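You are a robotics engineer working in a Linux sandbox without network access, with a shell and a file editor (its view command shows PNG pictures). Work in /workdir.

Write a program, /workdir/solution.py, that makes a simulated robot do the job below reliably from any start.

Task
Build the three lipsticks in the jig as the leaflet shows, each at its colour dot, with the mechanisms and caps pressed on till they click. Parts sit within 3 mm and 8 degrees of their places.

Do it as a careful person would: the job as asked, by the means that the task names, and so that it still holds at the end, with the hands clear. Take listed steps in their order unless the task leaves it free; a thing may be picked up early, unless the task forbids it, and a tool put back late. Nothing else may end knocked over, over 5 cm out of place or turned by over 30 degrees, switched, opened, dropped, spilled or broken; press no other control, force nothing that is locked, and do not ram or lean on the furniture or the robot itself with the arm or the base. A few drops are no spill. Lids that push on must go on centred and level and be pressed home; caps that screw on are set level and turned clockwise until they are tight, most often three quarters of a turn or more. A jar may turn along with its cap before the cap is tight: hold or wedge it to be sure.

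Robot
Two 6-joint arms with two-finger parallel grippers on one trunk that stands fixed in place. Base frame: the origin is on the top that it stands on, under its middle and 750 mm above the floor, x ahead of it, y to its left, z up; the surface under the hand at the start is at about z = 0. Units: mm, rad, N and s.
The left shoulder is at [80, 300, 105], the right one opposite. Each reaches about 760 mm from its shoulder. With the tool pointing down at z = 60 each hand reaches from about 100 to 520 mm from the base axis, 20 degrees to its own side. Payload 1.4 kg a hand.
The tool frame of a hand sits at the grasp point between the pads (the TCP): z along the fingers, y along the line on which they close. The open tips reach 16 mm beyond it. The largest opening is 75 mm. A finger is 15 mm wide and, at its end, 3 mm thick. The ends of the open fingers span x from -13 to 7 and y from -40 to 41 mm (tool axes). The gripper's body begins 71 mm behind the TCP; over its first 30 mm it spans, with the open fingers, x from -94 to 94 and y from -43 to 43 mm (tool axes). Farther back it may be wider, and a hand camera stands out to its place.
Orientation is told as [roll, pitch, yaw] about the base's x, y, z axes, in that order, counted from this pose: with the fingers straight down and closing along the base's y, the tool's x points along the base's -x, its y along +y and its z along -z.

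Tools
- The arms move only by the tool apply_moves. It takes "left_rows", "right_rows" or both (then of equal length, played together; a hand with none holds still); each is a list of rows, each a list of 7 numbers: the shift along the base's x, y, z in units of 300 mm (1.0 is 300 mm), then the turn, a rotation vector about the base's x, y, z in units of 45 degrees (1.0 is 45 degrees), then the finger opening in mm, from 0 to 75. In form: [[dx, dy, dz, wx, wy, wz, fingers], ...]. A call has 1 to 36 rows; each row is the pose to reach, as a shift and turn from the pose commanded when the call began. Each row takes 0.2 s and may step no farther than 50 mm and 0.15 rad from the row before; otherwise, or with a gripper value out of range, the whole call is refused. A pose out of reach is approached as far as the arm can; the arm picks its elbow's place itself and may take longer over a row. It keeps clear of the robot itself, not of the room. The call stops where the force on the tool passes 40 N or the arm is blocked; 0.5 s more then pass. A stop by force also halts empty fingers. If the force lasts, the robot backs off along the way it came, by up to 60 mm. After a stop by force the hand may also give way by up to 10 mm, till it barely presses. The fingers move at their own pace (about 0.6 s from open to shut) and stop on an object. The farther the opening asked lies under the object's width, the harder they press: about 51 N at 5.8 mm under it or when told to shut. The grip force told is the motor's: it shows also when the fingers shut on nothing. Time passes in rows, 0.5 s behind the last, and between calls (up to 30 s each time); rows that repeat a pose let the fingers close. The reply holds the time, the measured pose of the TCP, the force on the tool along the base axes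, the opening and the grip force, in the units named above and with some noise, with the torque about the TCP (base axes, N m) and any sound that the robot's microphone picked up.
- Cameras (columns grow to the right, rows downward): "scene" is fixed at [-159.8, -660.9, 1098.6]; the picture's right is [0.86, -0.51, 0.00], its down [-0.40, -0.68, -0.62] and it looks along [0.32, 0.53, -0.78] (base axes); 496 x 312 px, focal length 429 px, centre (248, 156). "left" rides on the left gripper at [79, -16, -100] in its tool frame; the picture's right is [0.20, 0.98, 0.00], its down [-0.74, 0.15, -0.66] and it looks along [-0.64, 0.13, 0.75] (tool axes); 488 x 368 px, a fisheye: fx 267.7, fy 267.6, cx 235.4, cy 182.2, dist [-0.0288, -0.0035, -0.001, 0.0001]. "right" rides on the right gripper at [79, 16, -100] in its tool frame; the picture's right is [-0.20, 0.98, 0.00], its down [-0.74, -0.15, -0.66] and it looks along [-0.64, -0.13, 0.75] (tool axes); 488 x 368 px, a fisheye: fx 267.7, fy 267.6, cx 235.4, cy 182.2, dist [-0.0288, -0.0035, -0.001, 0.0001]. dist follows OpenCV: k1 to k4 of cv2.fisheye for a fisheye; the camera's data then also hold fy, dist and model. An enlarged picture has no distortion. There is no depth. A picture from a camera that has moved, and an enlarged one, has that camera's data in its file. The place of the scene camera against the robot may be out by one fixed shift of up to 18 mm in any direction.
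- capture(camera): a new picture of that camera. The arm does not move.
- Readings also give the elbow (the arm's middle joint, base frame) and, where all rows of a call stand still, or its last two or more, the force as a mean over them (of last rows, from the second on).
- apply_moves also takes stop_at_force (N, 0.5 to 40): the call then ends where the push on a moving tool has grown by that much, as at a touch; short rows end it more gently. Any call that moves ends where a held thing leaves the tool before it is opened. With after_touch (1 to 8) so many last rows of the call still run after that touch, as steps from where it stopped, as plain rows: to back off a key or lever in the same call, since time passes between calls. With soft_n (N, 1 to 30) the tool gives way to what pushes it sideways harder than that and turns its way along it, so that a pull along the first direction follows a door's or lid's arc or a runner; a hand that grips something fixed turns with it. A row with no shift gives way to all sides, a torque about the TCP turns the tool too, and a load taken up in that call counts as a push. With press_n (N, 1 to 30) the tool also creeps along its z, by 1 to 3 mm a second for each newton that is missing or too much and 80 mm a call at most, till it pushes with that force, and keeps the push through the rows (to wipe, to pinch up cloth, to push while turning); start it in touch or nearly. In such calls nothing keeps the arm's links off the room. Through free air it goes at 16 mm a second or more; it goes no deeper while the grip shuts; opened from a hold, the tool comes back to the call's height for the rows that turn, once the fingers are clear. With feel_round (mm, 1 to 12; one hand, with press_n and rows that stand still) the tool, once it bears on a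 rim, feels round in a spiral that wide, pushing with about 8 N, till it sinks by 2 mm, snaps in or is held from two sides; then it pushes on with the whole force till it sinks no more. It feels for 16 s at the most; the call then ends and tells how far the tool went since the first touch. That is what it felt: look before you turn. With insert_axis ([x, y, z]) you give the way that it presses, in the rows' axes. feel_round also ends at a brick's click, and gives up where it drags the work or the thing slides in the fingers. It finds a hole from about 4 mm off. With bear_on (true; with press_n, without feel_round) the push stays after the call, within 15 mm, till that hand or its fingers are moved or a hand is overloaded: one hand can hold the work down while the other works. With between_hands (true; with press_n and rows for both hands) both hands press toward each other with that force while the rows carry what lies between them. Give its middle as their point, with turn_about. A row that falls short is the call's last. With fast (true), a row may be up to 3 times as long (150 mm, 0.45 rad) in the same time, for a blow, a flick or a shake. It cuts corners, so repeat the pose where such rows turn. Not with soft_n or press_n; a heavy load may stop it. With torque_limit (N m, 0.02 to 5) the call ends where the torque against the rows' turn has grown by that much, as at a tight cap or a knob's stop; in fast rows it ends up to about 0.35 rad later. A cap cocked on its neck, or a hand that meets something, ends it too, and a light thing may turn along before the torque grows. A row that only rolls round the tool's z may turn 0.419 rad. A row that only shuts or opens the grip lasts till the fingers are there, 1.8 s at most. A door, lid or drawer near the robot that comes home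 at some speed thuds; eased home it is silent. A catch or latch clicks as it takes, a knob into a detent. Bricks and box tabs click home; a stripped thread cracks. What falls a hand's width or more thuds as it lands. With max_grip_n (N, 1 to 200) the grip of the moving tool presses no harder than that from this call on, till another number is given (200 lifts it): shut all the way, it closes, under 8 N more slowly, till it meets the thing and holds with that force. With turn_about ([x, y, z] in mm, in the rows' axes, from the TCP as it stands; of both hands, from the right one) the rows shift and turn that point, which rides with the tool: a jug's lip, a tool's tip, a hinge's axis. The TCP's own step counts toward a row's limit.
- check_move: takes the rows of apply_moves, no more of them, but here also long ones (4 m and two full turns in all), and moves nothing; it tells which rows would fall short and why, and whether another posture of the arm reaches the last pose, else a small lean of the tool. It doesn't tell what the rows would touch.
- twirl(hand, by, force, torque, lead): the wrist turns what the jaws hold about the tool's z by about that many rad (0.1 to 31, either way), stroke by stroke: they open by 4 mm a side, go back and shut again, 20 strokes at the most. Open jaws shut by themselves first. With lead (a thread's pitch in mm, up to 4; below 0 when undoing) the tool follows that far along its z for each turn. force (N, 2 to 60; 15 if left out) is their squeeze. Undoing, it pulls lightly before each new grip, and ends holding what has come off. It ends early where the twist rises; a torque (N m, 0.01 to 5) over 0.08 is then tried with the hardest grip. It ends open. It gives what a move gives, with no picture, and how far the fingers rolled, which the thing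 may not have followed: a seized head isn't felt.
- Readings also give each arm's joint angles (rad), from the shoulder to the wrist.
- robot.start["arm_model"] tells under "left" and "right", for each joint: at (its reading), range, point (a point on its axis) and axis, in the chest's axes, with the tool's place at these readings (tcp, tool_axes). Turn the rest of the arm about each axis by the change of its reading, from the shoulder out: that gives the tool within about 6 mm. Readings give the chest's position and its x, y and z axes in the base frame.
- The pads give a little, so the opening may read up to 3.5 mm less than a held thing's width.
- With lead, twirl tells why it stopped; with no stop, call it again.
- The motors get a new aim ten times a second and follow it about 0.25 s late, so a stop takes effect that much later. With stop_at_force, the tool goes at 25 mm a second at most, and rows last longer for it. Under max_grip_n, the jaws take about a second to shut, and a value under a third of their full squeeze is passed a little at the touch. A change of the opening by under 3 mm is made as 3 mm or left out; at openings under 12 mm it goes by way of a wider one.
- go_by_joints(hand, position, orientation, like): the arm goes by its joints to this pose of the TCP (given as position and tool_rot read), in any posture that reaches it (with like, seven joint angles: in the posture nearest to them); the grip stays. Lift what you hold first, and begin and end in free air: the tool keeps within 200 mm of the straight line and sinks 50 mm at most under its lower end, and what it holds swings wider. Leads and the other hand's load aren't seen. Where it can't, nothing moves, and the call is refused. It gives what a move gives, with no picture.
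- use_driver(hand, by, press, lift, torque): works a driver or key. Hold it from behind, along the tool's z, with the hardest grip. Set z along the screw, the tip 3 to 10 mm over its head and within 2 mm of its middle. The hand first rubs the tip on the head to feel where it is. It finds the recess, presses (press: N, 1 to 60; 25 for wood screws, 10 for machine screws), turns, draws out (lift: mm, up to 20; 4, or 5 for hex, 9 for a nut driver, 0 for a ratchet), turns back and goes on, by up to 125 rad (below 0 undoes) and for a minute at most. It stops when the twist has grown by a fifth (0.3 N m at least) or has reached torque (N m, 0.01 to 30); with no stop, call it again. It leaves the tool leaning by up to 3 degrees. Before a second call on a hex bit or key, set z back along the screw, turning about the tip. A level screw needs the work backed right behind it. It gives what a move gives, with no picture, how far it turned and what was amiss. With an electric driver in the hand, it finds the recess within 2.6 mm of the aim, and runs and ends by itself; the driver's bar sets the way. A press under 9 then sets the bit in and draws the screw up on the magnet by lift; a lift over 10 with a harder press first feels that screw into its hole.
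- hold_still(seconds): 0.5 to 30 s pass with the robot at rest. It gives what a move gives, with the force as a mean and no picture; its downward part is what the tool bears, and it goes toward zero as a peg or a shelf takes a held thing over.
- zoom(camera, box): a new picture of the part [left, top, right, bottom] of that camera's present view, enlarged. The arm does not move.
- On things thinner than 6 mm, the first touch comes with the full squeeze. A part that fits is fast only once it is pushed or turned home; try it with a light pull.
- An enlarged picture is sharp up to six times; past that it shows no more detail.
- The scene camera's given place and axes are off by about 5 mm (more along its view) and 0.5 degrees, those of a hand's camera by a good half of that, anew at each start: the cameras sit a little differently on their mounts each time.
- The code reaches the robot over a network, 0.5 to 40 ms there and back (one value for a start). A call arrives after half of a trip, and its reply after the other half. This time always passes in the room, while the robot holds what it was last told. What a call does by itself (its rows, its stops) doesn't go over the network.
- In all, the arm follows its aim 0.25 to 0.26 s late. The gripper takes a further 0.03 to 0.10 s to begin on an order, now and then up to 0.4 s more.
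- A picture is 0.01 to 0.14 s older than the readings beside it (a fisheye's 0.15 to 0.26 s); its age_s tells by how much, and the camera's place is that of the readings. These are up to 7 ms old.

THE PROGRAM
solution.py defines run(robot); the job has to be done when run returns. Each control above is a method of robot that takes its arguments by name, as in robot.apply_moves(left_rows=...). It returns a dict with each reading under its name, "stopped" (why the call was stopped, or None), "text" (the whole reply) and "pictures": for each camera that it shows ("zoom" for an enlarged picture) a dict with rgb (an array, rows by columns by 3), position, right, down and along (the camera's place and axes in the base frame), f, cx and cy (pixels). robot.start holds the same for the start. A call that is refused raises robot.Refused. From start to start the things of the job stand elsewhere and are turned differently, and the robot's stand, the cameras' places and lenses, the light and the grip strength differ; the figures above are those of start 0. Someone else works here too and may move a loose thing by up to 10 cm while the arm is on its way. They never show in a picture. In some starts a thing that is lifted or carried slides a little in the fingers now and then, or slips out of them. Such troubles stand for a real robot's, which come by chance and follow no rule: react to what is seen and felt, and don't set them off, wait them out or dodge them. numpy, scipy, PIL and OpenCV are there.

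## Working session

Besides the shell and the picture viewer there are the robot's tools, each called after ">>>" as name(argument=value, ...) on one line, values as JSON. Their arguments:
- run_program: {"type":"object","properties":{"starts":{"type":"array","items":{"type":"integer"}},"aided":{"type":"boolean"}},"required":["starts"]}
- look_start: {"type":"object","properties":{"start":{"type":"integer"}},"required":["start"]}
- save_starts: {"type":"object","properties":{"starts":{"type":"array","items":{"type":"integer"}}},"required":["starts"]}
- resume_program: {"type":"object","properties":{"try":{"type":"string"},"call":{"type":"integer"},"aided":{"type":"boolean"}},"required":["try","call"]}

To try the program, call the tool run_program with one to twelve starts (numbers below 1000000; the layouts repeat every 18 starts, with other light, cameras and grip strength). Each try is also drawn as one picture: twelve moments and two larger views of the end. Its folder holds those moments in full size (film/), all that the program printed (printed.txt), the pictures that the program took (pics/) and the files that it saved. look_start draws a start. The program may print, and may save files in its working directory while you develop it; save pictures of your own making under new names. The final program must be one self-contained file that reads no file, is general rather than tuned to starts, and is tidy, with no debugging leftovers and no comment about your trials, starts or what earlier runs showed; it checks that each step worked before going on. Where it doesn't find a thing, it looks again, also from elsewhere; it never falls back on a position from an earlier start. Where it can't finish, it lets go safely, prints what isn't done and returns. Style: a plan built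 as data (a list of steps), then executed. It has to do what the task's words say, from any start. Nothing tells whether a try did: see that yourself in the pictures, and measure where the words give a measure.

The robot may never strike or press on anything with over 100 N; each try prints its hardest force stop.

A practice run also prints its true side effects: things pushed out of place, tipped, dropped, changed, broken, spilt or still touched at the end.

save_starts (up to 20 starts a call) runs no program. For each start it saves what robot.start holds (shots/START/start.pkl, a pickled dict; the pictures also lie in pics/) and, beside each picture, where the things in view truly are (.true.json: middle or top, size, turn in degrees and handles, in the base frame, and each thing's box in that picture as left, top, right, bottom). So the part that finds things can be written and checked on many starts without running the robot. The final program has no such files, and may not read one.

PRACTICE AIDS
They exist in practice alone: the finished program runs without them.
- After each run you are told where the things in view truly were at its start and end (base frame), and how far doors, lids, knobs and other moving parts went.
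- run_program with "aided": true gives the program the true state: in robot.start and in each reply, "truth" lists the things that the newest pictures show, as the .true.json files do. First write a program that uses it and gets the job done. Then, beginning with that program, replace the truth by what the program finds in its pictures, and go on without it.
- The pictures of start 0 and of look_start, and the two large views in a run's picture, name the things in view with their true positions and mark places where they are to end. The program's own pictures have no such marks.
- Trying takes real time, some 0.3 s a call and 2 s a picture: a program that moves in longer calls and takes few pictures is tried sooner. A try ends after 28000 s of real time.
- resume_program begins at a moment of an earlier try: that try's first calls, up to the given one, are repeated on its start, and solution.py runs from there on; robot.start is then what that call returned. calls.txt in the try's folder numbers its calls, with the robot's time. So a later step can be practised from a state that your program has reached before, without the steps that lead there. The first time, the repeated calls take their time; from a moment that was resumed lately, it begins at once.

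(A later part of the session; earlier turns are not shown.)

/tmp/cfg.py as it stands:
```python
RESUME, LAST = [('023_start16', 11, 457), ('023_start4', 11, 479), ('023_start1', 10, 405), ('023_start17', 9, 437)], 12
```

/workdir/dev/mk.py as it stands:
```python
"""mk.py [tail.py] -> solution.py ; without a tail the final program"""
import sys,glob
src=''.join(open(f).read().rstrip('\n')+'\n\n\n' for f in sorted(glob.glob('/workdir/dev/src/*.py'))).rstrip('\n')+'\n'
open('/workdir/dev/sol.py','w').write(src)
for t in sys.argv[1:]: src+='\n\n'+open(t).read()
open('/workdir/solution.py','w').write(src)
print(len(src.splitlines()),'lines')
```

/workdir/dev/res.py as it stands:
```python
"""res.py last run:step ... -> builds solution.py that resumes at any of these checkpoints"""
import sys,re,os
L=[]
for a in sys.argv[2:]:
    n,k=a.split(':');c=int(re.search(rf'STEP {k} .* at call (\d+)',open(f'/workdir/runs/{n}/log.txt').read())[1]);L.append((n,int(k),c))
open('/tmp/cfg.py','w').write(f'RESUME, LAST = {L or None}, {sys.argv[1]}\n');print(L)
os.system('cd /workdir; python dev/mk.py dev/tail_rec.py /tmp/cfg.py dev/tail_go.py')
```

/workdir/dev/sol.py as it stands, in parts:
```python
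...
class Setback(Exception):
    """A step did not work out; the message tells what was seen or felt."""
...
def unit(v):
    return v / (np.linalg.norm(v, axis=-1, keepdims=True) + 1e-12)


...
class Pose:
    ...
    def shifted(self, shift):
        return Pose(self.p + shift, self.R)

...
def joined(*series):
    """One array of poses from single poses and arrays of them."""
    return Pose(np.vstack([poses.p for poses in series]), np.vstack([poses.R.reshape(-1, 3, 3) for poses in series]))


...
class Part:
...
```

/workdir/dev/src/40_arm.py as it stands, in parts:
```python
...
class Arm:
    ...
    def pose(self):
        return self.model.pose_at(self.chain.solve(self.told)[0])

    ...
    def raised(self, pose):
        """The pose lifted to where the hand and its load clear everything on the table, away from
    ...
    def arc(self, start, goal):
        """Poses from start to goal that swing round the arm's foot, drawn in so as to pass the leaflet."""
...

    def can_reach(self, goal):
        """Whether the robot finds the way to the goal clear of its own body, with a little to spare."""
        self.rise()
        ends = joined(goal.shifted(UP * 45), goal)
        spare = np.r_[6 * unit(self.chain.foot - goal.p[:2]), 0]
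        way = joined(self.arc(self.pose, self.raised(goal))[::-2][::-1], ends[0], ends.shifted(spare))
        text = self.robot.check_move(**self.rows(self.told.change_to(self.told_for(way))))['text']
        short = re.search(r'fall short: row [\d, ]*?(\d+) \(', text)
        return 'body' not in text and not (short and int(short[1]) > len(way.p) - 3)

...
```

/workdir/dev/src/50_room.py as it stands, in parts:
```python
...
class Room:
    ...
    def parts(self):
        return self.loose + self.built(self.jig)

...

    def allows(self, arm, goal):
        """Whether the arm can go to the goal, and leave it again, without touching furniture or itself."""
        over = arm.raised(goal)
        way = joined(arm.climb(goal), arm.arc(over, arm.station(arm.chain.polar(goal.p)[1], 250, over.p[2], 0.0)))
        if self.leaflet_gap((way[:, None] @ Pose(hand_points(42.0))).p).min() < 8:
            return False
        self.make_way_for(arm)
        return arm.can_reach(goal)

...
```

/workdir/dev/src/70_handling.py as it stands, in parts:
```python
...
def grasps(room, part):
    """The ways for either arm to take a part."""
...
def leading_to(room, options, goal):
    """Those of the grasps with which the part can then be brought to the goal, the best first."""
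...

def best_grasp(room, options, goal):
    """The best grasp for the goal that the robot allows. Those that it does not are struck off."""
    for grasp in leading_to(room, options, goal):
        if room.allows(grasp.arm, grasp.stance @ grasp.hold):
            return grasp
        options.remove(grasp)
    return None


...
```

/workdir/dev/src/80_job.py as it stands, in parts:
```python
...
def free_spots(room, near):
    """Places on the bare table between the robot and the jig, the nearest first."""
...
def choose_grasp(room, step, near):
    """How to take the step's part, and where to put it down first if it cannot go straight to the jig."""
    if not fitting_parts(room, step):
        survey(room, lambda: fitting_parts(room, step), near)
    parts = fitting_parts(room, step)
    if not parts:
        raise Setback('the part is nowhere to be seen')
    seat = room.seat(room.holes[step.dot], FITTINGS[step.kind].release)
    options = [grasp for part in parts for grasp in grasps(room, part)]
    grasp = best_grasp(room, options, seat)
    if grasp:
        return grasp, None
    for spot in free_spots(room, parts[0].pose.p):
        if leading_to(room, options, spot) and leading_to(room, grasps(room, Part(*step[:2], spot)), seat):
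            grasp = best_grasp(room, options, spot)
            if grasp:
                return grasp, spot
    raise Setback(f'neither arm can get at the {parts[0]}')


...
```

>>> resume_program(try="023_start16", call=457)

```text
start 16: the program ran to its end; ended at 547 s after 24 calls; force stops 0; side effects: none; picture: runs/027_start16/film.png
truly, at the start (base frame, mm): red lipstick base middle [156.0, 475.0, 19.0], turned -79.0 degrees; steel weight middle [309.0, 36.0, 10.0], turned -97.0 degrees; pink dummy bullet middle [79.0, 3.0, 20.0], turned 38.0 degrees; gold collar middle [215.0, 486.0, 9.0], turned -79.0 degrees; black lipstick base middle [167.0, 420.0, 19.0], turned -79.0 degrees; steel weight middle [302.0, -19.0, 10.0], turned -97.0 degrees; red dummy bullet middle [457.0, 411.0, 20.0], turned -111.0 degrees; gold collar middle [368.0, 28.0, 9.0], turned -97.0 degrees; teal lipstick base middle [146.0, 530.0, 19.0], turned -79.0 degrees; steel weight middle [294.0, -75.0, 10.0], turned -97.0 degrees; purple dummy bullet middle [133.0, 268.0, 20.0], turned 77.0 degrees; gold collar middle [354.0, -83.0, 9.0], turned -97.0 degrees; silver mechanism middle [428.0, 21.0, 31.0], turned -97.0 degrees; red lipstick cap middle [285.0, 442.0, 24.0], turned -79.0 degrees; silver mechanism middle [421.0, -35.0, 31.0], turned -97.0 degrees; black lipstick cap middle [264.0, 552.0, 24.0], turned -79.0 degrees
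truly, at the end (base frame, mm): red lipstick base middle [279.0, 296.0, 23.0], turned -157.0 degrees; pink dummy bullet middle [279.0, 296.0, 65.0], turned 146.0 degrees; gold collar middle [215.0, 486.0, 9.0], turned -79.0 degrees; black lipstick base middle [279.0, 230.0, 23.0], turned 172.0 degrees; red dummy bullet middle [279.0, 230.0, 65.0], turned -135.0 degrees; gold collar middle [368.0, 28.0, 9.0], turned -97.0 degrees; teal lipstick base middle [279.0, 164.0, 23.0], turned -173.0 degrees; purple dummy bullet middle [133.0, 268.0, 20.0], turned 77.0 degrees; gold collar middle [354.0, -83.0, 9.0], turned -97.0 degrees; silver mechanism middle [279.0, 296.0, 51.0], turned -67.0 degrees; red lipstick cap middle [285.0, 442.0, 24.0], turned -79.0 degrees; silver mechanism middle [279.0, 230.0, 51.0], turned -48.0 degrees; black lipstick cap middle [264.0, 552.0, 24.0], turned -79.0 degrees; silver mechanism middle [279.0, 164.0, 51.0], turned -77.0 degrees; teal lipstick cap middle [274.0, 497.0, 24.0], turned -79.0 degrees; bullet rack middle [390.0, 230.0, 7.0], turned -90.0 degrees
```

```bash
cd /workdir; d=$(ls -d runs/* | tail -1); grep -v "#" $d/log.txt | cut -c1-330
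```

```text
[array([195.  , 170.92]), array([135.  , 140.92]), array([165.  , 140.92]), array([195.  , 140.92]), array([135.  , 110.92]), array([165.  , 110.92]), array([195.  , 110.92]), array([135.  ,  80.92]), array([165.  ,  80.92]), array([195.  ,  80.92]), array([225.  ,  80.92]), array([135.  ,  50.92]), array([165.  ,  50.92]), arra
-15 71 6.4 True True False short: row 7, 8, 9 (row 7: the arm would meet the robot's body; short by 8.0 mm and 0.0 r
-15 61 7.1 True True False short: row 7, 8, 9 (row 7: the arm would meet the robot's body; short by 8.0 mm and 0.0 r
-20 70 7.5 True True False short: row 7, 8, 9 (row 7: the arm would meet the robot's body; short by 6.0 mm and 0.0 r
-20 60 8.5 True True False short: row 6, 7, 8 (row 6: the arm would meet the robot's body; short by 5.0 mm and 0.0 r
-15 51 8.9 True True False short: row 6, 7, 8 (row 6: the arm would meet the robot's body; short by 8.0 mm and 0.017
-25 69 8.9 True True False short: row 7, 8, 9 (row 7: the arm would meet the robot's body; short by 3.0 mm and 0.0 r
-25 59 9.3 True True False short: row 6, 7, 8 (row 6: the arm would meet the robot's body; short by 3.0 mm and 0.0 r
-20 50 9.5 True True False short: row 6, 7, 8 (row 6: the arm would meet the robot's body; short by 4.0 mm and 0.017
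-30 59 9.6 True True False short: row 7, 8 (row 7: the arm would meet the robot's body; short by 6.0 mm and 0.0 rad;
-20 41 9.8 True True False short: row 5, 6 (row 5: the arm would meet the robot's body; short by 5.0 mm and 0.017 ra
-30 68 9.9 True True False short: row 8, 9 (row 8: the arm would meet the robot's body; short by 6.0 mm and 0.0 rad;
-30 40 9.9 True True False short: row 6 (row 6: the arm would meet the robot's body; short by 7.0 mm and 0.0 rad; an
-25 40 10.1 True True False short: row 5, 6 (row 5: the arm would meet the robot's body; short by 3.0 mm and 0.0 rad;
-25 50 10.1 True True False short: row 7, 8 (row 7: the arm would meet the robot's body; short by 9.0 mm and 0.0 rad;
-35 67 10.4 True True False short: row 8, 9 (row 8: the arm would meet the robot's body; short by 4.0 mm and 0.0 rad;
-15 41 10.7 True True False short: row 5, 6, 7 (row 5: the arm would meet the robot's body; short by 6.0 mm and 0.0 r
-15 32 11.2 True True False short: row 5, 6 (row 5: the arm would meet the robot's body; short by 5.0 mm and 0.0 rad;
-25 21 11.7 True True False short: row 5 (row 5: the arm would meet the robot's body; short by 4.0 mm and 0.0 rad; an
-25 31 11.8 True True False short: row 5 (row 5: the arm would meet the robot's body; short by 6.0 mm and 0.0 rad; an
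-20 31 11.9 True True False short: row 5, 6 (row 5: the arm would meet the robot's body; short by 3.0 mm and 0.0 rad;
-30 49 11.9 True True False short: row 7 (row 7: the arm would meet the robot's body; short by 6.0 mm and 0.0 rad; an
-30 30 12.3 True True False short: row 5 (row 5: the arm would meet the robot's body; short by 6.0 mm and 0.0 rad; an
-20 22 13.5 True True False short: row 5 (row 5: the arm would meet the robot's body; short by 5.0 mm and 0.0 rad; an
-15 22 14.8 True True False short: row 5 (row 5: the arm would meet the robot's body; short by 6.0 mm and 0.0 rad; no
```

```bash
cd /workdir; python - <<'E'
p='dev/src/40_arm.py';s=open(p).read()
s=s.replace('''    def can_reach(self, goal):
        """Whether the robot finds the way to the goal clear of its own body, with a little to spare."""''','''    def can_reach(self, goal, spare):
        """Whether the robot finds the way to the goal clear of its own body, with so much to spare."""''')
s=s.replace('''        spare = np.r_[6 * unit(self.chain.foot - goal.p[:2]), 0]
        way = joined(self.arc(self.pose, self.raised(goal))[::-2][::-1], ends[0], ends.shifted(spare))
''','''        nearer = ends.shifted(np.r_[spare * unit(self.chain.foot - goal.p[:2]), 0])
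        way = joined(self.arc(self.pose, self.raised(goal))[::-2][::-1], ends[0], nearer)
''')
open(p,'w').write(s)
p='dev/src/50_room.py';s=open(p).read()
s=s.replace("def allows(self, arm, goal):","def allows(self, arm, goal, spare=0.0):").replace("arm.can_reach(goal)","arm.can_reach(goal, spare)")
open(p,'w').write(s)
p='dev/src/70_handling.py';s=open(p).read()
s=s.replace("def best_grasp(room, options, goal):","def best_grasp(room, options, goal, spare):").replace("room.allows(grasp.arm, grasp.stance @ grasp.hold)","room.allows(grasp.arm, grasp.stance @ grasp.hold, spare)")
open(p,'w').write(s)
p='dev/src/80_job.py';s=open(p).read()
old=s[s.index("    options = [grasp for part in parts"):s.index("    raise Setback(f'neither arm")]
new='''    for spare in (6.0, 1.0):
        options = [grasp for part in parts for grasp in grasps(room, part)]
        grasp = best_grasp(room, options, seat, spare)
        if grasp:
            return grasp, None
        for spot in free_spots(room, parts[0].pose.p):
            if leading_to(room, options, spot) and leading_to(room, grasps(room, Part(*step[:2], spot)), seat):
                grasp = best_grasp(room, options, spot, spare)
                if grasp:
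                    return grasp, spot
'''
s=s.replace(old,new)
open(p,'w').write(s)
E
python dev/res.py 12 023_start16:11 023_start4:11 023_start1:10 023_start17:9
```

```text
1541 lines
[('023_start16', 11, 457), ('023_start4', 11, 479), ('023_start1', 10, 405), ('023_start17', 9, 437)]
```

>>> resume_program(try="023_start16", call=457)

```text
start 16: the program ran to its end; ended at 606 s after 431 calls; force stops 0; side effects: none; picture: runs/028_start16/film.png
truly, at the start (base frame, mm): red lipstick base middle [156.0, 475.0, 19.0], turned -79.0 degrees; steel weight middle [309.0, 36.0, 10.0], turned -97.0 degrees; pink dummy bullet middle [79.0, 3.0, 20.0], turned 38.0 degrees; gold collar middle [215.0, 486.0, 9.0], turned -79.0 degrees; black lipstick base middle [167.0, 420.0, 19.0], turned -79.0 degrees; steel weight middle [302.0, -19.0, 10.0], turned -97.0 degrees; red dummy bullet middle [457.0, 411.0, 20.0], turned -111.0 degrees; gold collar middle [368.0, 28.0, 9.0], turned -97.0 degrees; teal lipstick base middle [146.0, 530.0, 19.0], turned -79.0 degrees; steel weight middle [294.0, -75.0, 10.0], turned -97.0 degrees; purple dummy bullet middle [133.0, 268.0, 20.0], turned 77.0 degrees; gold collar middle [354.0, -83.0, 9.0], turned -97.0 degrees; silver mechanism middle [428.0, 21.0, 31.0], turned -97.0 degrees; red lipstick cap middle [285.0, 442.0, 24.0], turned -79.0 degrees; silver mechanism middle [421.0, -35.0, 31.0], turned -97.0 degrees; black lipstick cap middle [264.0, 552.0, 24.0], turned -79.0 degrees
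truly, at the end (base frame, mm): red lipstick base middle [279.0, 296.0, 23.0], turned -157.0 degrees; pink dummy bullet middle [279.0, 296.0, 65.0], turned 146.0 degrees; gold collar middle [215.0, 486.0, 9.0], turned -79.0 degrees; black lipstick base middle [279.0, 230.0, 23.0], turned 172.0 degrees; red dummy bullet middle [279.0, 230.0, 65.0], turned -135.0 degrees; gold collar middle [368.0, 28.0, 9.0], turned -97.0 degrees; teal lipstick base middle [279.0, 164.0, 23.0], turned -173.0 degrees; purple dummy bullet middle [279.0, 164.0, 65.0], turned -94.0 degrees; gold collar middle [354.0, -83.0, 9.0], turned -97.0 degrees; silver mechanism middle [279.0, 296.0, 51.0], turned -67.0 degrees; red lipstick cap middle [285.0, 442.0, 24.0], turned -79.0 degrees; silver mechanism middle [279.0, 230.0, 51.0], turned -48.0 degrees; black lipstick cap middle [264.0, 552.0, 24.0], turned -79.0 degrees; silver mechanism middle [279.0, 164.0, 51.0], turned -77.0 degrees; teal lipstick cap middle [274.0, 497.0, 24.0], turned -79.0 degrees; bullet rack middle [390.0, 230.0, 7.0], turned -90.0 degrees
```

```bash
cd /workdir; d=$(ls -d runs/* | tail -1); echo $d; cut -c1-160 $d/log.txt | head -70; grep -c check_move $d/texts.txt
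```

```text
runs/028_start16
STEP 11 Step(kind='bullet', colour='purple', dot='teal') at call 457
  PICK purple bullet [135. 268.  -1.] left tilt -30 swing 59 cost 9.6 call 853
  #857 l x4 ask [ -0.02  -3.17 -28.24] got [ -0.69  -1.46 -29.22] F [ 0.   0.7 -0.8] w 29.2 {'stop_at_force': 15}  
    v1 pick bullet sup 0.84 n 103 px/mm 10.1 moved [ 0.33 -0.21  2.59] [ 0.26 -0.06  0.  ] sd [0.02 0.03 0.36]
  #859 l x3 ask [  1.13  -1.91 -19.41] got [  2.39  -1.23 -18.97] F [1.1 0.6 0.1] w 29.2 {'stop_at_force': 15}  
    v2 pick bullet sup 0.88 n 103 px/mm 11.3 moved [ 0.19 -0.11  0.27] [ 0.19 -0.11  0.  ] sd [0.02 0.03 0.3 ]
  #861 l x3 ask [0. 0. 0.] got [-0.1  0.  -0. ] F [ 0.3  0.9 -0.6] w 10.0   
  #862 l x2 ask [ 0.33  0.12 15.03] got [-1.87 -1.   13.51] F [ 0.3  1.2 -0.5] w 10.0   
    v3 measure_load bullet sup 0.90 n 60 px/mm 11.2 moved [-0.01  0.07 -0.62] [-0.14 -0.2   0.  ] sd [0.05 0.05 0.31]
    v3 measure_load bullet sup 0.90 n 60 px/mm 11.2 moved [-0.01  0.07 -0.62] [-0.14 -0.2   0.  ] sd [0.05 0.05 0.31]
  #867 l x19 ask [ 32.54 -42.23   0.44] got [ 37.87 -50.03   4.68] F [ 0.6  0.5 -0.5] w 10.0   
  #868 l x8 ask [ 14.31 -20.38   1.89] got [ 13.68 -24.64  -0.1 ] F [ 0.2 -1.   1.4] w 10.0   
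  #869 l x2 ask [-1.79  1.12  0.99] got [-1.11  1.59  0.09] F [-0.3 -0.8 -0.4] w 10.0   
    v4 measure_load bullet sup 0.80 n 58 px/mm 11.2 moved [-0.2   0.14  0.03] [0.41 0.56 0.01] sd [0.07 0.07 0.32]
    v4 measure_load bullet sup 0.72 n 57 px/mm 11.2 moved [ 0.71 -0.96 -0.59] [-1.15 -0.82 -0.02] sd [0.07 0.06 0.32]
    v5 line_up Jig sup 0.73 n 901 px/mm 2.0 moved [ 0.92 -7.    1.24] [ 0.51 -0.6   0.22] sd [0.05 0.08 0.25]
  #872 l x2 ask [-0.35 -8.14 -8.57] got [-1.58 -6.14 -7.06] F [0.7 0.1 0. ] w 10.0   
  #873 l x2 ask [ 0.73 -1.24 -7.49] got [ 0.87 -2.28 -7.45] F [-0.1  0.1  0. ] w 10.0   
    v6 measure_load bullet sup 0.83 n 58 px/mm 11.2 moved [ 0.03 -0.06 -0.11] [ 0.13  0.22 -0.  ] sd [0.06 0.06 0.32]
    v6 measure_load bullet sup 0.74 n 58 px/mm 11.1 moved [ 1.01 -0.99 -0.74] [-1.15 -1.25  0.  ] sd [0.06 0.07 0.33]
    v6 fit_stack base sup 0.83 n 248 px/mm 7.6 moved [ 0.52 -0.2   0.57] [-0.4   0.14  0.  ] sd [0.02 0.02 0.34]
  #875 l x2 ask [ 0.67  0.34 -5.71] got [ 0.58 -0.04 -5.4 ] F [ 0.1 -0.3 -0.7] w 10.0   
    v7 measure_load bullet sup 0.83 n 58 px/mm 11.2 moved [ 0.   -0.03 -0.13] [0.21 0.27 0.  ] sd [0.06 0.06 0.32]
    v7 measure_load bullet sup 0.78 n 58 px/mm 11.2 moved [ 0.19 -0.09 -0.07] [ 0.12 -0.04 -0.02] sd [0.08 0.08 0.31]
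    v7 fit_stack base sup 0.86 n 241 px/mm 7.7 moved [0.01 0.1  0.41] [-0.08  0.03  0.  ] sd [0.02 0.02 0.33]
  #877 l x2 ask [ 0.21  0.03 17.6 ] got [-0.46 -0.07 14.43] F [-0.7  1.8 -1.1] w 10.0   
  #878 l x2 ask [ 1.03  1.01 -1.94] got [ 1.53  0.23 -0.14] F [-0.1 -0.2  0.9] w 10.0   
  #879 l x2 ask [-0.31  0.44 -7.73] got [-0.74  0.81 -7.65] F [ 0.  -0.2  0. ] w 10.0   
    v8 measure_load bullet sup 0.78 n 58 px/mm 11.2 moved [-0.05  0.01  0.15] [ 0.21  0.36 -0.  ] sd [0.07 0.06 0.32]
    v8 measure_load bullet sup 0.73 n 57 px/mm 11.2 moved [ 0.29 -0.16 -0.43] [ 0.11 -0.14 -0.  ] sd [0.08 0.08 0.31]
    v8 fit_stack base sup 0.84 n 236 px/mm 7.5 moved [-0.01  0.   -0.01] [-0.04  0.04 -0.  ] sd [0.02 0.02 0.37]
  #881 l x2 ask [ 0.18 -0.04 -5.64] got [ 0.59  1.04 -6.25] F [-1.6  0.4 -0.2] w 10.0   
    v9 measure_load bullet sup 0.77 n 58 px/mm 11.2 moved [ 0.23 -0.09 -0.53] [ 0.21 -0.04  0.  ] sd [0.07 0.06 0.32]
    v9 measure_load bullet sup 0.73 n 58 px/mm 11.2 moved [ 0.26 -0.1  -0.36] [ 0.16 -0.13 -0.02] sd [0.08 0.08 0.32]
    v9 fit_stack base sup 0.85 n 219 px/mm 7.7 moved [ 0.23  0.31 -0.03] [ 0.   -0.01 -0.  ] sd [0.02 0.02 0.36]
  #883 l x5 ask [-0.16  0.41 -9.02] got [-0.24  0.12 -6.43] F [0.  0.2 0.3] w 10.0   
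  #884 l x5 ask [-0.1  -0.03 -9.02] got [-0.2  -0.57 -9.52] F [0.1 0.5 0.9] w 10.0   
  #885 l x4 ask [-0.1  -0.03 -8.93] got [-0.28  0.94 -9.27] F [ 0.5  1.1 -0.4] w 10.0   
  #886 l x3 ask [0. 0. 0.] got [-0.01 -0.2  -0.08] F [-0.4 -0.2 -0.3] w 30.0   
  #887 l x5 ask [ 0.51  0.13 45.11] got [ 0.03 -0.37 43.06] F [ 0.3  0.2 -0.7] w 30.0   
    v10 fit_stack base sup 0.84 n 289 px/mm 7.2 moved [-0.24 -0.29  0.58] [-0. -0. -0.] sd [0.03 0.02 0.21]
    v10 check_top bullet sup 0.84 n 60 px/mm 8.3 moved [-0.06  0.49 -2.47] [1.02 0.3  0.01] sd [0.04 0.09 0.45]
397
```

```bash
cd /workdir; python dev/res.py 18
```

```text
1541 lines
[]
```

>>> run_program(starts=[17,4,1,0,2,3,5,6])

```text
start 17: the program ran to its end; ended at 1017 s after 771 calls; force stops 0; side effects: none; picture: runs/029_start17/film.png
truly, at the start (base frame, mm): red lipstick base middle [217.0, 225.0, 19.0], turned -103.0 degrees; steel weight middle [251.0, -254.0, 10.0], turned -88.0 degrees; pink dummy bullet middle [501.0, -350.0, 20.0], turned 36.0 degrees; gold collar middle [275.0, 212.0, 9.0], turned -103.0 degrees; black lipstick base middle [204.0, 171.0, 19.0], turned -103.0 degrees; steel weight middle [253.0, -310.0, 10.0], turned -88.0 degrees; gold collar middle [311.0, -252.0, 9.0], turned -88.0 degrees; teal lipstick base middle [229.0, 280.0, 19.0], turned -103.0 degrees; steel weight middle [255.0, -366.0, 10.0], turned -88.0 degrees; gold collar middle [315.0, -364.0, 9.0], turned -88.0 degrees; silver mechanism middle [371.0, -250.0, 31.0], turned -88.0 degrees; red lipstick cap middle [321.0, 144.0, 24.0], turned -103.0 degrees; silver mechanism middle [373.0, -306.0, 31.0], turned -88.0 degrees; black lipstick cap middle [346.0, 253.0, 24.0], turned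 -103.0 degrees; silver mechanism middle [375.0, -362.0, 31.0], turned -88.0 degrees; teal lipstick cap middle [334.0, 198.0, 24.0], turned -103.0 degrees
truly, at the end (base frame, mm): gold collar middle [280.0, -4.0, 45.0], turned -144.0 degrees; teal lipstick base middle [279.0, -137.0, 23.0], turned 166.0 degrees; gold collar middle [279.0, -137.0, 45.0], turned -58.0 degrees; red lipstick cap middle [279.0, -4.0, 69.0], turned -124.0 degrees; black lipstick cap middle [279.0, -70.0, 69.0], turned -153.0 degrees; silver mechanism middle [279.0, -137.0, 51.0], turned -35.0 degrees; teal lipstick cap middle [279.0, -137.0, 69.0], turned -144.0 degrees; bullet rack middle [390.0, -70.0, 7.0], turned -90.0 degrees; blue nest middle [260.0, -496.0, 21.0], turned -90.0 degrees; brass thumb nut middle [322.0, -494.0, 17.0], turned -90.0 degrees; blue parts tray middle [313.0, -308.0, 6.0], turned -88.0 degrees; yellow die spring middle [384.0, -494.0, 39.0], turned -90.0 degrees; brass thumb nut middle [322.0, -552.0, 17.0], turned -90.0 degrees; wooden peg board middle [320.0, -552.0, 14.0], turned -90.0 degrees; red nest middle [260.0, -608.0, 21.0], turned -90.0 degrees; yellow die spring middle [384.0, -552.0, 39.0], turned -90.0 degrees
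SETBACK bullet red black the red bullet is not under the fingers

start 4: the program ran to its end; ended at 865 s after 869 calls; force stops 0; side effects: none; picture: runs/029_start4/film.png
truly, at the start (base frame, mm): red lipstick base middle [219.0, 220.0, 19.0], turned -92.0 degrees; steel weight middle [255.0, -262.0, 10.0], turned -91.0 degrees; pink dummy bullet middle [234.0, -113.0, 20.0], turned 61.0 degrees; gold collar middle [279.0, 219.0, 9.0], turned -92.0 degrees; black lipstick base middle [217.0, 164.0, 19.0], turned -92.0 degrees; steel weight middle [254.0, -318.0, 10.0], turned -91.0 degrees; red dummy bullet middle [423.0, 49.0, 20.0], turned -78.0 degrees; gold collar middle [315.0, -263.0, 9.0], turned -91.0 degrees; teal lipstick base middle [220.0, 276.0, 19.0], turned -92.0 degrees; steel weight middle [253.0, -374.0, 10.0], turned -91.0 degrees; gold collar middle [313.0, -375.0, 9.0], turned -91.0 degrees; silver mechanism middle [375.0, -264.0, 31.0], turned -91.0 degrees; red lipstick cap middle [337.0, 161.0, 24.0], turned -92.0 degrees; silver mechanism middle [374.0, -320.0, 31.0], turned -91.0 degrees; black lipstick cap middle [340.0, 273.0, 24.0], turned -92.0 degrees; silver mechanism middle [373.0, -376.0, 31.0], turned -91.0 degrees
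truly, at the end (base frame, mm): gold collar middle [279.0, -136.0, 45.0], turned -132.0 degrees; red dummy bullet middle [278.0, -70.0, 65.0], turned -109.0 degrees; teal lipstick base middle [279.0, -136.0, 23.0], turned -95.0 degrees; red lipstick cap middle [279.0, -4.0, 69.0], turned -101.0 degrees; black lipstick cap middle [279.0, -70.0, 69.0], turned -139.0 degrees; silver mechanism middle [279.0, -136.0, 51.0], turned -41.0 degrees; teal lipstick cap middle [279.0, -136.0, 69.0], turned -133.0 degrees; bullet rack middle [390.0, -70.0, 7.0], turned -90.0 degrees; blue nest middle [260.0, -496.0, 21.0], turned -90.0 degrees; brass thumb nut middle [322.0, -494.0, 17.0], turned -90.0 degrees; yellow die spring middle [384.0, -494.0, 39.0], turned -90.0 degrees; brass thumb nut middle [322.0, -552.0, 17.0], turned -90.0 degrees; blue parts tray middle [314.0, -319.0, 6.0], turned -91.0 degrees; wooden peg board middle [320.0, -552.0, 14.0], turned -90.0 degrees; red nest middle [260.0, -608.0, 21.0], turned -90.0 degrees; yellow die spring middle [384.0, -552.0, 39.0], turned -90.0 degrees

start 1: the program ran to its end; ended at 807 s after 777 calls; force stops 0; side effects: none; picture: runs/029_start1/film.png
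truly, at the start (base frame, mm): red lipstick base middle [183.0, 500.0, 19.0], turned -73.0 degrees; steel weight middle [133.0, 25.0, 10.0], turned -77.0 degrees; pink dummy bullet middle [380.0, 346.0, 20.0], turned -35.0 degrees; gold collar middle [240.0, 517.0, 9.0], turned -73.0 degrees; black lipstick base middle [199.0, 446.0, 19.0], turned -73.0 degrees; steel weight middle [146.0, -30.0, 10.0], turned -77.0 degrees; red dummy bullet middle [154.0, 296.0, 20.0], turned -155.0 degrees; gold collar middle [191.0, 39.0, 9.0], turned -77.0 degrees; teal lipstick base middle [167.0, 554.0, 19.0], turned -73.0 degrees; steel weight middle [158.0, -84.0, 10.0], turned -77.0 degrees; purple dummy bullet middle [336.0, 321.0, 20.0], turned -60.0 degrees; gold collar middle [217.0, -71.0, 9.0], turned -77.0 degrees; silver mechanism middle [250.0, 52.0, 31.0], turned -77.0 degrees; red lipstick cap middle [314.0, 481.0, 24.0], turned -73.0 degrees; silver mechanism middle [263.0, -2.0, 31.0], turned -77.0 degrees; black lipstick cap middle [282.0, 588.0, 24.0], turned -73.0 degrees
truly, at the end (base frame, mm): red lipstick base middle [279.0, 296.0, 23.0], turned -143.0 degrees; pink dummy bullet middle [279.0, 296.0, 65.0], turned -28.0 degrees; gold collar middle [280.0, 230.0, 45.0], turned -144.0 degrees; black lipstick base middle [280.0, 230.0, 23.0], turned -135.0 degrees; teal lipstick base middle [279.0, 164.0, 23.0], turned -174.0 degrees; purple dummy bullet middle [279.0, 164.0, 65.0], turned -78.0 degrees; gold collar middle [279.0, 163.0, 45.0], turned -39.0 degrees; silver mechanism middle [279.0, 296.0, 51.0], turned -26.0 degrees; red lipstick cap middle [279.0, 296.0, 69.0], turned -104.0 degrees; black lipstick cap middle [280.0, 230.0, 69.0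], turned -145.0 degrees; silver mechanism middle [279.0, 164.0, 51.0], turned -48.0 degrees; teal lipstick cap middle [279.0, 164.0, 69.0], turned -144.0 degrees; bullet rack middle [390.0, 230.0, 7.0], turned -90.0 degrees; red nest middle [260.0, -308.0, 21.0], turned -90.0 degrees; bronze bush middle [322.0, -310.0, 24.0], turned -90.0 degrees; blue parts tray middle [204.0, -16.0, 6.0], turned -77.0 degrees

start 0: the program ran to its end; ended at 830 s after 725 calls; force stops 0; side effects: none; picture: runs/029_start0/film.png
truly, at the start (base frame, mm): red lipstick base middle [263.0, 261.0, 19.0], turned -83.0 degrees; steel weight middle [297.0, -213.0, 10.0], turned -98.0 degrees; pink dummy bullet middle [173.0, 22.0, 20.0], turned 167.0 degrees; gold collar middle [322.0, 269.0, 9.0], turned -83.0 degrees; black lipstick base middle [270.0, 206.0, 19.0], turned -83.0 degrees; steel weight middle [290.0, -269.0, 10.0], turned -98.0 degrees; red dummy bullet middle [342.0, 87.0, 20.0], turned -16.0 degrees; gold collar middle [357.0, -221.0, 9.0], turned -98.0 degrees; teal lipstick base middle [256.0, 317.0, 19.0], turned -83.0 degrees; steel weight middle [282.0, -324.0, 10.0], turned -98.0 degrees; purple dummy bullet middle [104.0, -56.0, 20.0], turned 85.0 degrees; gold collar middle [342.0, -332.0, 9.0], turned -98.0 degrees; silver mechanism middle [416.0, -229.0, 31.0], turned -98.0 degrees; red lipstick cap middle [389.0, 220.0, 24.0], turned -83.0 degrees; silver mechanism middle [409.0, -285.0, 31.0], turned -98.0 degrees; black lipstick cap middle [375.0, 332.0, 24.0], turned -83.0 degrees
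truly, at the end (base frame, mm): red lipstick base middle [280.0, 46.0, 23.0], turned -134.0 degrees; gold collar middle [279.0, 46.0, 45.0], turned -142.0 degrees; black lipstick base middle [279.0, -20.0, 23.0], turned -124.0 degrees; red dummy bullet middle [279.0, -20.0, 65.0], turned -42.0 degrees; gold collar middle [279.0, -86.0, 45.0], turned -76.0 degrees; teal lipstick base middle [279.0, -86.0, 23.0], turned -169.0 degrees; silver mechanism middle [279.0, -86.0, 51.0], turned -66.0 degrees; red lipstick cap middle [280.0, 46.0, 69.0], turned -123.0 degrees; black lipstick cap middle [279.0, -20.0, 69.0], turned -142.0 degrees; teal lipstick cap middle [279.0, -86.0, 69.0], turned -142.0 degrees; bullet rack middle [390.0, -20.0, 7.0], turned -90.0 degrees; blue nest middle [260.0, -446.0, 21.0], turned -90.0 degrees; brass thumb nut middle [322.0, -444.0, 17.0], turned -90.0 degrees; brass thumb nut middle [322.0, -502.0, 17.0], turned -90.0 degrees; red nest middle [260.0, -558.0, 21.0], turned -90.0 degrees; wooden peg board middle [320.0, -502.0, 14.0], turned -90.0 degrees

start 2: the program ran to its end; ended at 849 s after 738 calls; force stops 0; side effects: none; picture: runs/029_start2/film.png
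truly, at the start (base frame, mm): red lipstick base middle [197.0, 145.0, 19.0], turned -78.0 degrees; steel weight middle [253.0, -254.0, 10.0], turned -81.0 degrees; pink dummy bullet middle [419.0, -45.0, 20.0], turned 131.0 degrees; gold collar middle [256.0, 157.0, 9.0], turned -78.0 degrees; black lipstick base middle [209.0, 90.0, 19.0], turned -78.0 degrees; steel weight middle [261.0, -309.0, 10.0], turned -81.0 degrees; gold collar middle [312.0, -245.0, 9.0], turned -81.0 degrees; teal lipstick base middle [186.0, 200.0, 19.0], turned -78.0 degrees; steel weight middle [269.0, -364.0, 10.0], turned -81.0 degrees; purple dummy bullet middle [334.0, -102.0, 20.0], turned 76.0 degrees; gold collar middle [329.0, -355.0, 9.0], turned -81.0 degrees; silver mechanism middle [371.0, -236.0, 31.0], turned -81.0 degrees; red lipstick cap middle [326.0, 115.0, 24.0], turned -78.0 degrees; silver mechanism middle [380.0, -291.0, 31.0], turned -81.0 degrees; black lipstick cap middle [303.0, 224.0, 24.0], turned -78.0 degrees; silver mechanism middle [388.0, -346.0, 31.0], turned -81.0 degrees
truly, at the end (base frame, mm): red lipstick base middle [279.0, -4.0, 23.0], turned -78.0 degrees; pink dummy bullet middle [279.0, -4.0, 65.0], turned 138.0 degrees; gold collar middle [279.0, -136.0, 45.0], turned -89.0 degrees; black lipstick base middle [279.0, -70.0, 23.0], turned -88.0 degrees; gold collar middle [279.0, -5.0, 45.0], turned -41.0 degrees; teal lipstick base middle [279.0, -136.0, 23.0], turned -57.0 degrees; gold collar middle [279.0, -71.0, 45.0], turned -11.0 degrees; red lipstick cap middle [279.0, -4.0, 69.0], turned -98.0 degrees; black lipstick cap middle [279.0, -70.0, 69.0], turned -138.0 degrees; silver mechanism middle [279.0, -136.0, 51.0],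 turned -31.0 degrees; teal lipstick cap middle [279.0, -136.0, 69.0], turned -109.0 degrees; bullet rack middle [365.0, -73.0, 7.0], turned -97.0 degrees; blue nest middle [260.0, -496.0, 21.0], turned -90.0 degrees; brass thumb nut middle [322.0, -494.0, 17.0], turned -90.0 degrees; blue parts tray middle [320.0, -300.0, 6.0], turned -81.0 degrees; yellow die spring middle [384.0, -494.0, 39.0], turned -90.0 degrees

start 3: the program ran to its end; ended at 870 s after 759 calls; force stops 0; side effects: none; picture: runs/029_start3/film.png
truly, at the start (base frame, mm): red lipstick base middle [254.0, 389.0, 19.0], turned -119.0 degrees; steel weight middle [273.0, -141.0, 10.0], turned -91.0 degrees; pink dummy bullet middle [344.0, 104.0, 20.0], turned -123.0 degrees; gold collar middle [307.0, 361.0, 9.0], turned -119.0 degrees; black lipstick base middle [227.0, 340.0, 19.0], turned -119.0 degrees; steel weight middle [272.0, -196.0, 10.0], turned -91.0 degrees; red dummy bullet middle [340.0, -42.0, 20.0], turned 135.0 degrees; gold collar middle [333.0, -141.0, 9.0], turned -91.0 degrees; teal lipstick base middle [281.0, 439.0, 19.0], turned -119.0 degrees; steel weight middle [271.0, -252.0, 10.0], turned -91.0 degrees; purple dummy bullet middle [296.0, -39.0, 20.0], turned 135.0 degrees; gold collar middle [331.0, -253.0, 9.0], turned -91.0 degrees; silver mechanism middle [393.0, -142.0, 31.0], turned -91.0 degrees; red lipstick cap middle [332.0, 283.0, 24.0], turned -119.0 degrees; silver mechanism middle [392.0, -198.0, 31.0], turned -91.0 degrees; black lipstick cap middle [386.0, 381.0, 24.0], turned -119.0 degrees
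truly, at the end (base frame, mm): red lipstick base middle [279.0, 146.0, 23.0], turned 171.0 degrees; pink dummy bullet middle [279.0, 145.0, 65.0], turned -156.0 degrees; gold collar middle [279.0, 145.0, 45.0], turned -169.0 degrees; black lipstick base middle [279.0, 80.0, 23.0], turned -151.0 degrees; gold collar middle [279.0, 14.0, 45.0], turned -61.0 degrees; teal lipstick base middle [279.0, 13.0, 23.0], turned 161.0 degrees; silver mechanism middle [279.0, 13.0, 51.0], turned -71.0 degrees; red lipstick cap middle [279.0, 145.0, 69.0], turned -148.0 degrees; black lipstick cap middle [279.0, 80.0, 69.0], turned 175.0 degrees; teal lipstick cap middle [279.0, 13.0, 69.0], turned -180.0 degrees; bullet rack middle [390.0, 80.0, 7.0], turned -90.0 degrees; red nest middle [260.0, -458.0, 21.0], turned -90.0 degrees; blue nest middle [260.0, -346.0, 21.0], turned -90.0 degrees; bronze bush middle [322.0, -460.0, 24.0], turned -90.0 degrees; brass thumb nut middle [322.0, -402.0, 17.0], turned -90.0 degrees; wooden peg board middle [320.0, -402.0, 14.0], turned -90.0 degrees

start 5: the program ran to its end; ended at 847 s after 737 calls; force stops 0; side effects: none; picture: runs/029_start5/film.png
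truly, at the start (base frame, mm): red lipstick base middle [301.0, 190.0, 19.0], turned -105.0 degrees; steel weight middle [279.0, -287.0, 10.0], turned -92.0 degrees; pink dummy bullet middle [200.0, -169.0, 20.0], turned -4.0 degrees; gold collar middle [359.0, 174.0, 9.0], turned -105.0 degrees; black lipstick base middle [286.0, 136.0, 19.0], turned -105.0 degrees; steel weight middle [277.0, -343.0, 10.0], turned -92.0 degrees; red dummy bullet middle [441.0, -134.0, 20.0], turned -32.0 degrees; gold collar middle [339.0, -289.0, 9.0], turned -92.0 degrees; teal lipstick base middle [316.0, 244.0, 19.0], turned -105.0 degrees; steel weight middle [275.0, -399.0, 10.0], turned -92.0 degrees; purple dummy bullet middle [110.0, 159.0, 20.0], turned -78.0 degrees; gold collar middle [335.0, -401.0, 9.0], turned -92.0 degrees; silver mechanism middle [399.0, -291.0, 31.0], turned -92.0 degrees; red lipstick cap middle [402.0, 104.0, 24.0], turned -105.0 degrees; silver mechanism middle [397.0, -347.0, 31.0], turned -92.0 degrees; black lipstick cap middle [431.0, 212.0, 24.0], turned -105.0 degrees
truly, at the end (base frame, mm): red lipstick base middle [279.0, -4.0, 23.0], turned -140.0 degrees; gold collar middle [279.0, -137.0, 45.0], turned -142.0 degrees; black lipstick base middle [279.0, -70.0, 23.0], turned -124.0 degrees; teal lipstick base middle [279.0, -136.0, 23.0], turned -157.0 degrees; red lipstick cap middle [279.0, -4.0, 69.0], turned -135.0 degrees; black lipstick cap middle [279.0, -70.0, 69.0], turned -145.0 degrees; silver mechanism middle [279.0, -136.0, 51.0], turned -30.0 degrees; teal lipstick cap middle [279.0, -136.0, 69.0], turned -145.0 degrees; bullet rack middle [390.0, -70.0, 7.0], turned -90.0 degrees; blue nest middle [260.0,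 -496.0, 21.0], turned -90.0 degrees; brass thumb nut middle [322.0, -494.0, 17.0], turned -90.0 degrees; yellow die spring middle [384.0, -494.0, 39.0], turned -90.0 degrees; brass thumb nut middle [322.0, -552.0, 17.0], turned -90.0 degrees; blue parts tray middle [337.0, -345.0, 6.0], turned -92.0 degrees; wooden peg board middle [320.0, -552.0, 14.0], turned -90.0 degrees; red nest middle [260.0, -608.0, 21.0], turned -90.0 degrees

start 6: the program ran to its end; ended at 883 s after 738 calls; force stops 0; side effects: none; picture: runs/029_start6/film.png
truly, at the start (base frame, mm): red lipstick base middle [209.0, 190.0, 19.0], turned -95.0 degrees; steel weight middle [289.0, -261.0, 10.0], turned -98.0 degrees; pink dummy bullet middle [333.0, -190.0, 20.0], turned -163.0 degrees; gold collar middle [268.0, 184.0, 9.0], turned -95.0 degrees; black lipstick base middle [203.0, 134.0, 19.0], turned -95.0 degrees; steel weight middle [282.0, -317.0, 10.0], turned -98.0 degrees; red dummy bullet middle [138.0, -63.0, 20.0], turned 18.0 degrees; gold collar middle [349.0, -269.0, 9.0], turned -98.0 degrees; teal lipstick base middle [214.0, 246.0, 19.0], turned -95.0 degrees; steel weight middle [275.0, -372.0, 10.0], turned -98.0 degrees; purple dummy bullet middle [410.0, 86.0, 20.0], turned 167.0 degrees; gold collar middle [334.0, -380.0, 9.0], turned -98.0 degrees; silver mechanism middle [408.0, -277.0, 31.0], turned -98.0 degrees; red lipstick cap middle [323.0, 123.0, 24.0], turned -95.0 degrees; silver mechanism middle [401.0, -332.0, 31.0], turned -98.0 degrees; black lipstick cap middle [333.0, 235.0, 24.0], turned -95.0 degrees
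truly, at the end (base frame, mm): gold collar middle [279.0, -136.0, 45.0], turned -130.0 degrees; teal lipstick base middle [279.0, -136.0, 23.0], turned -95.0 degrees; purple dummy bullet middle [279.0, -137.0, 65.0], turned 155.0 degrees; silver mechanism middle [279.0, -136.0, 51.0], turned -58.0 degrees; red lipstick cap middle [279.0, -4.0, 69.0], turned -95.0 degrees; black lipstick cap middle [279.0, -70.0, 69.0], turned -145.0 degrees; teal lipstick cap middle [279.0, -136.0, 69.0], turned -135.0 degrees; bullet rack middle [390.0, -70.0, 7.0], turned -90.0 degrees; blue nest middle [260.0, -496.0, 21.0], turned -90.0 degrees; brass thumb nut middle [322.0, -494.0, 17.0], turned -90.0 degrees; yellow die spring middle [384.0, -494.0, 39.0], turned -90.0 degrees; brass thumb nut middle [322.0, -552.0, 17.0], turned -90.0 degrees; wooden peg board middle [320.0, -552.0, 14.0], turned -90.0 degrees; blue parts tray middle [342.0, -325.0, 6.0], turned -98.0 degrees; red nest middle [260.0, -608.0, 21.0], turned -90.0 degrees; yellow die spring middle [384.0, -552.0, 39.0], turned -90.0 degrees
SETBACK bullet purple teal the purple bullet is not where it was seen
SETBACK bullet purple teal the purple bullet is not under the fingers
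```

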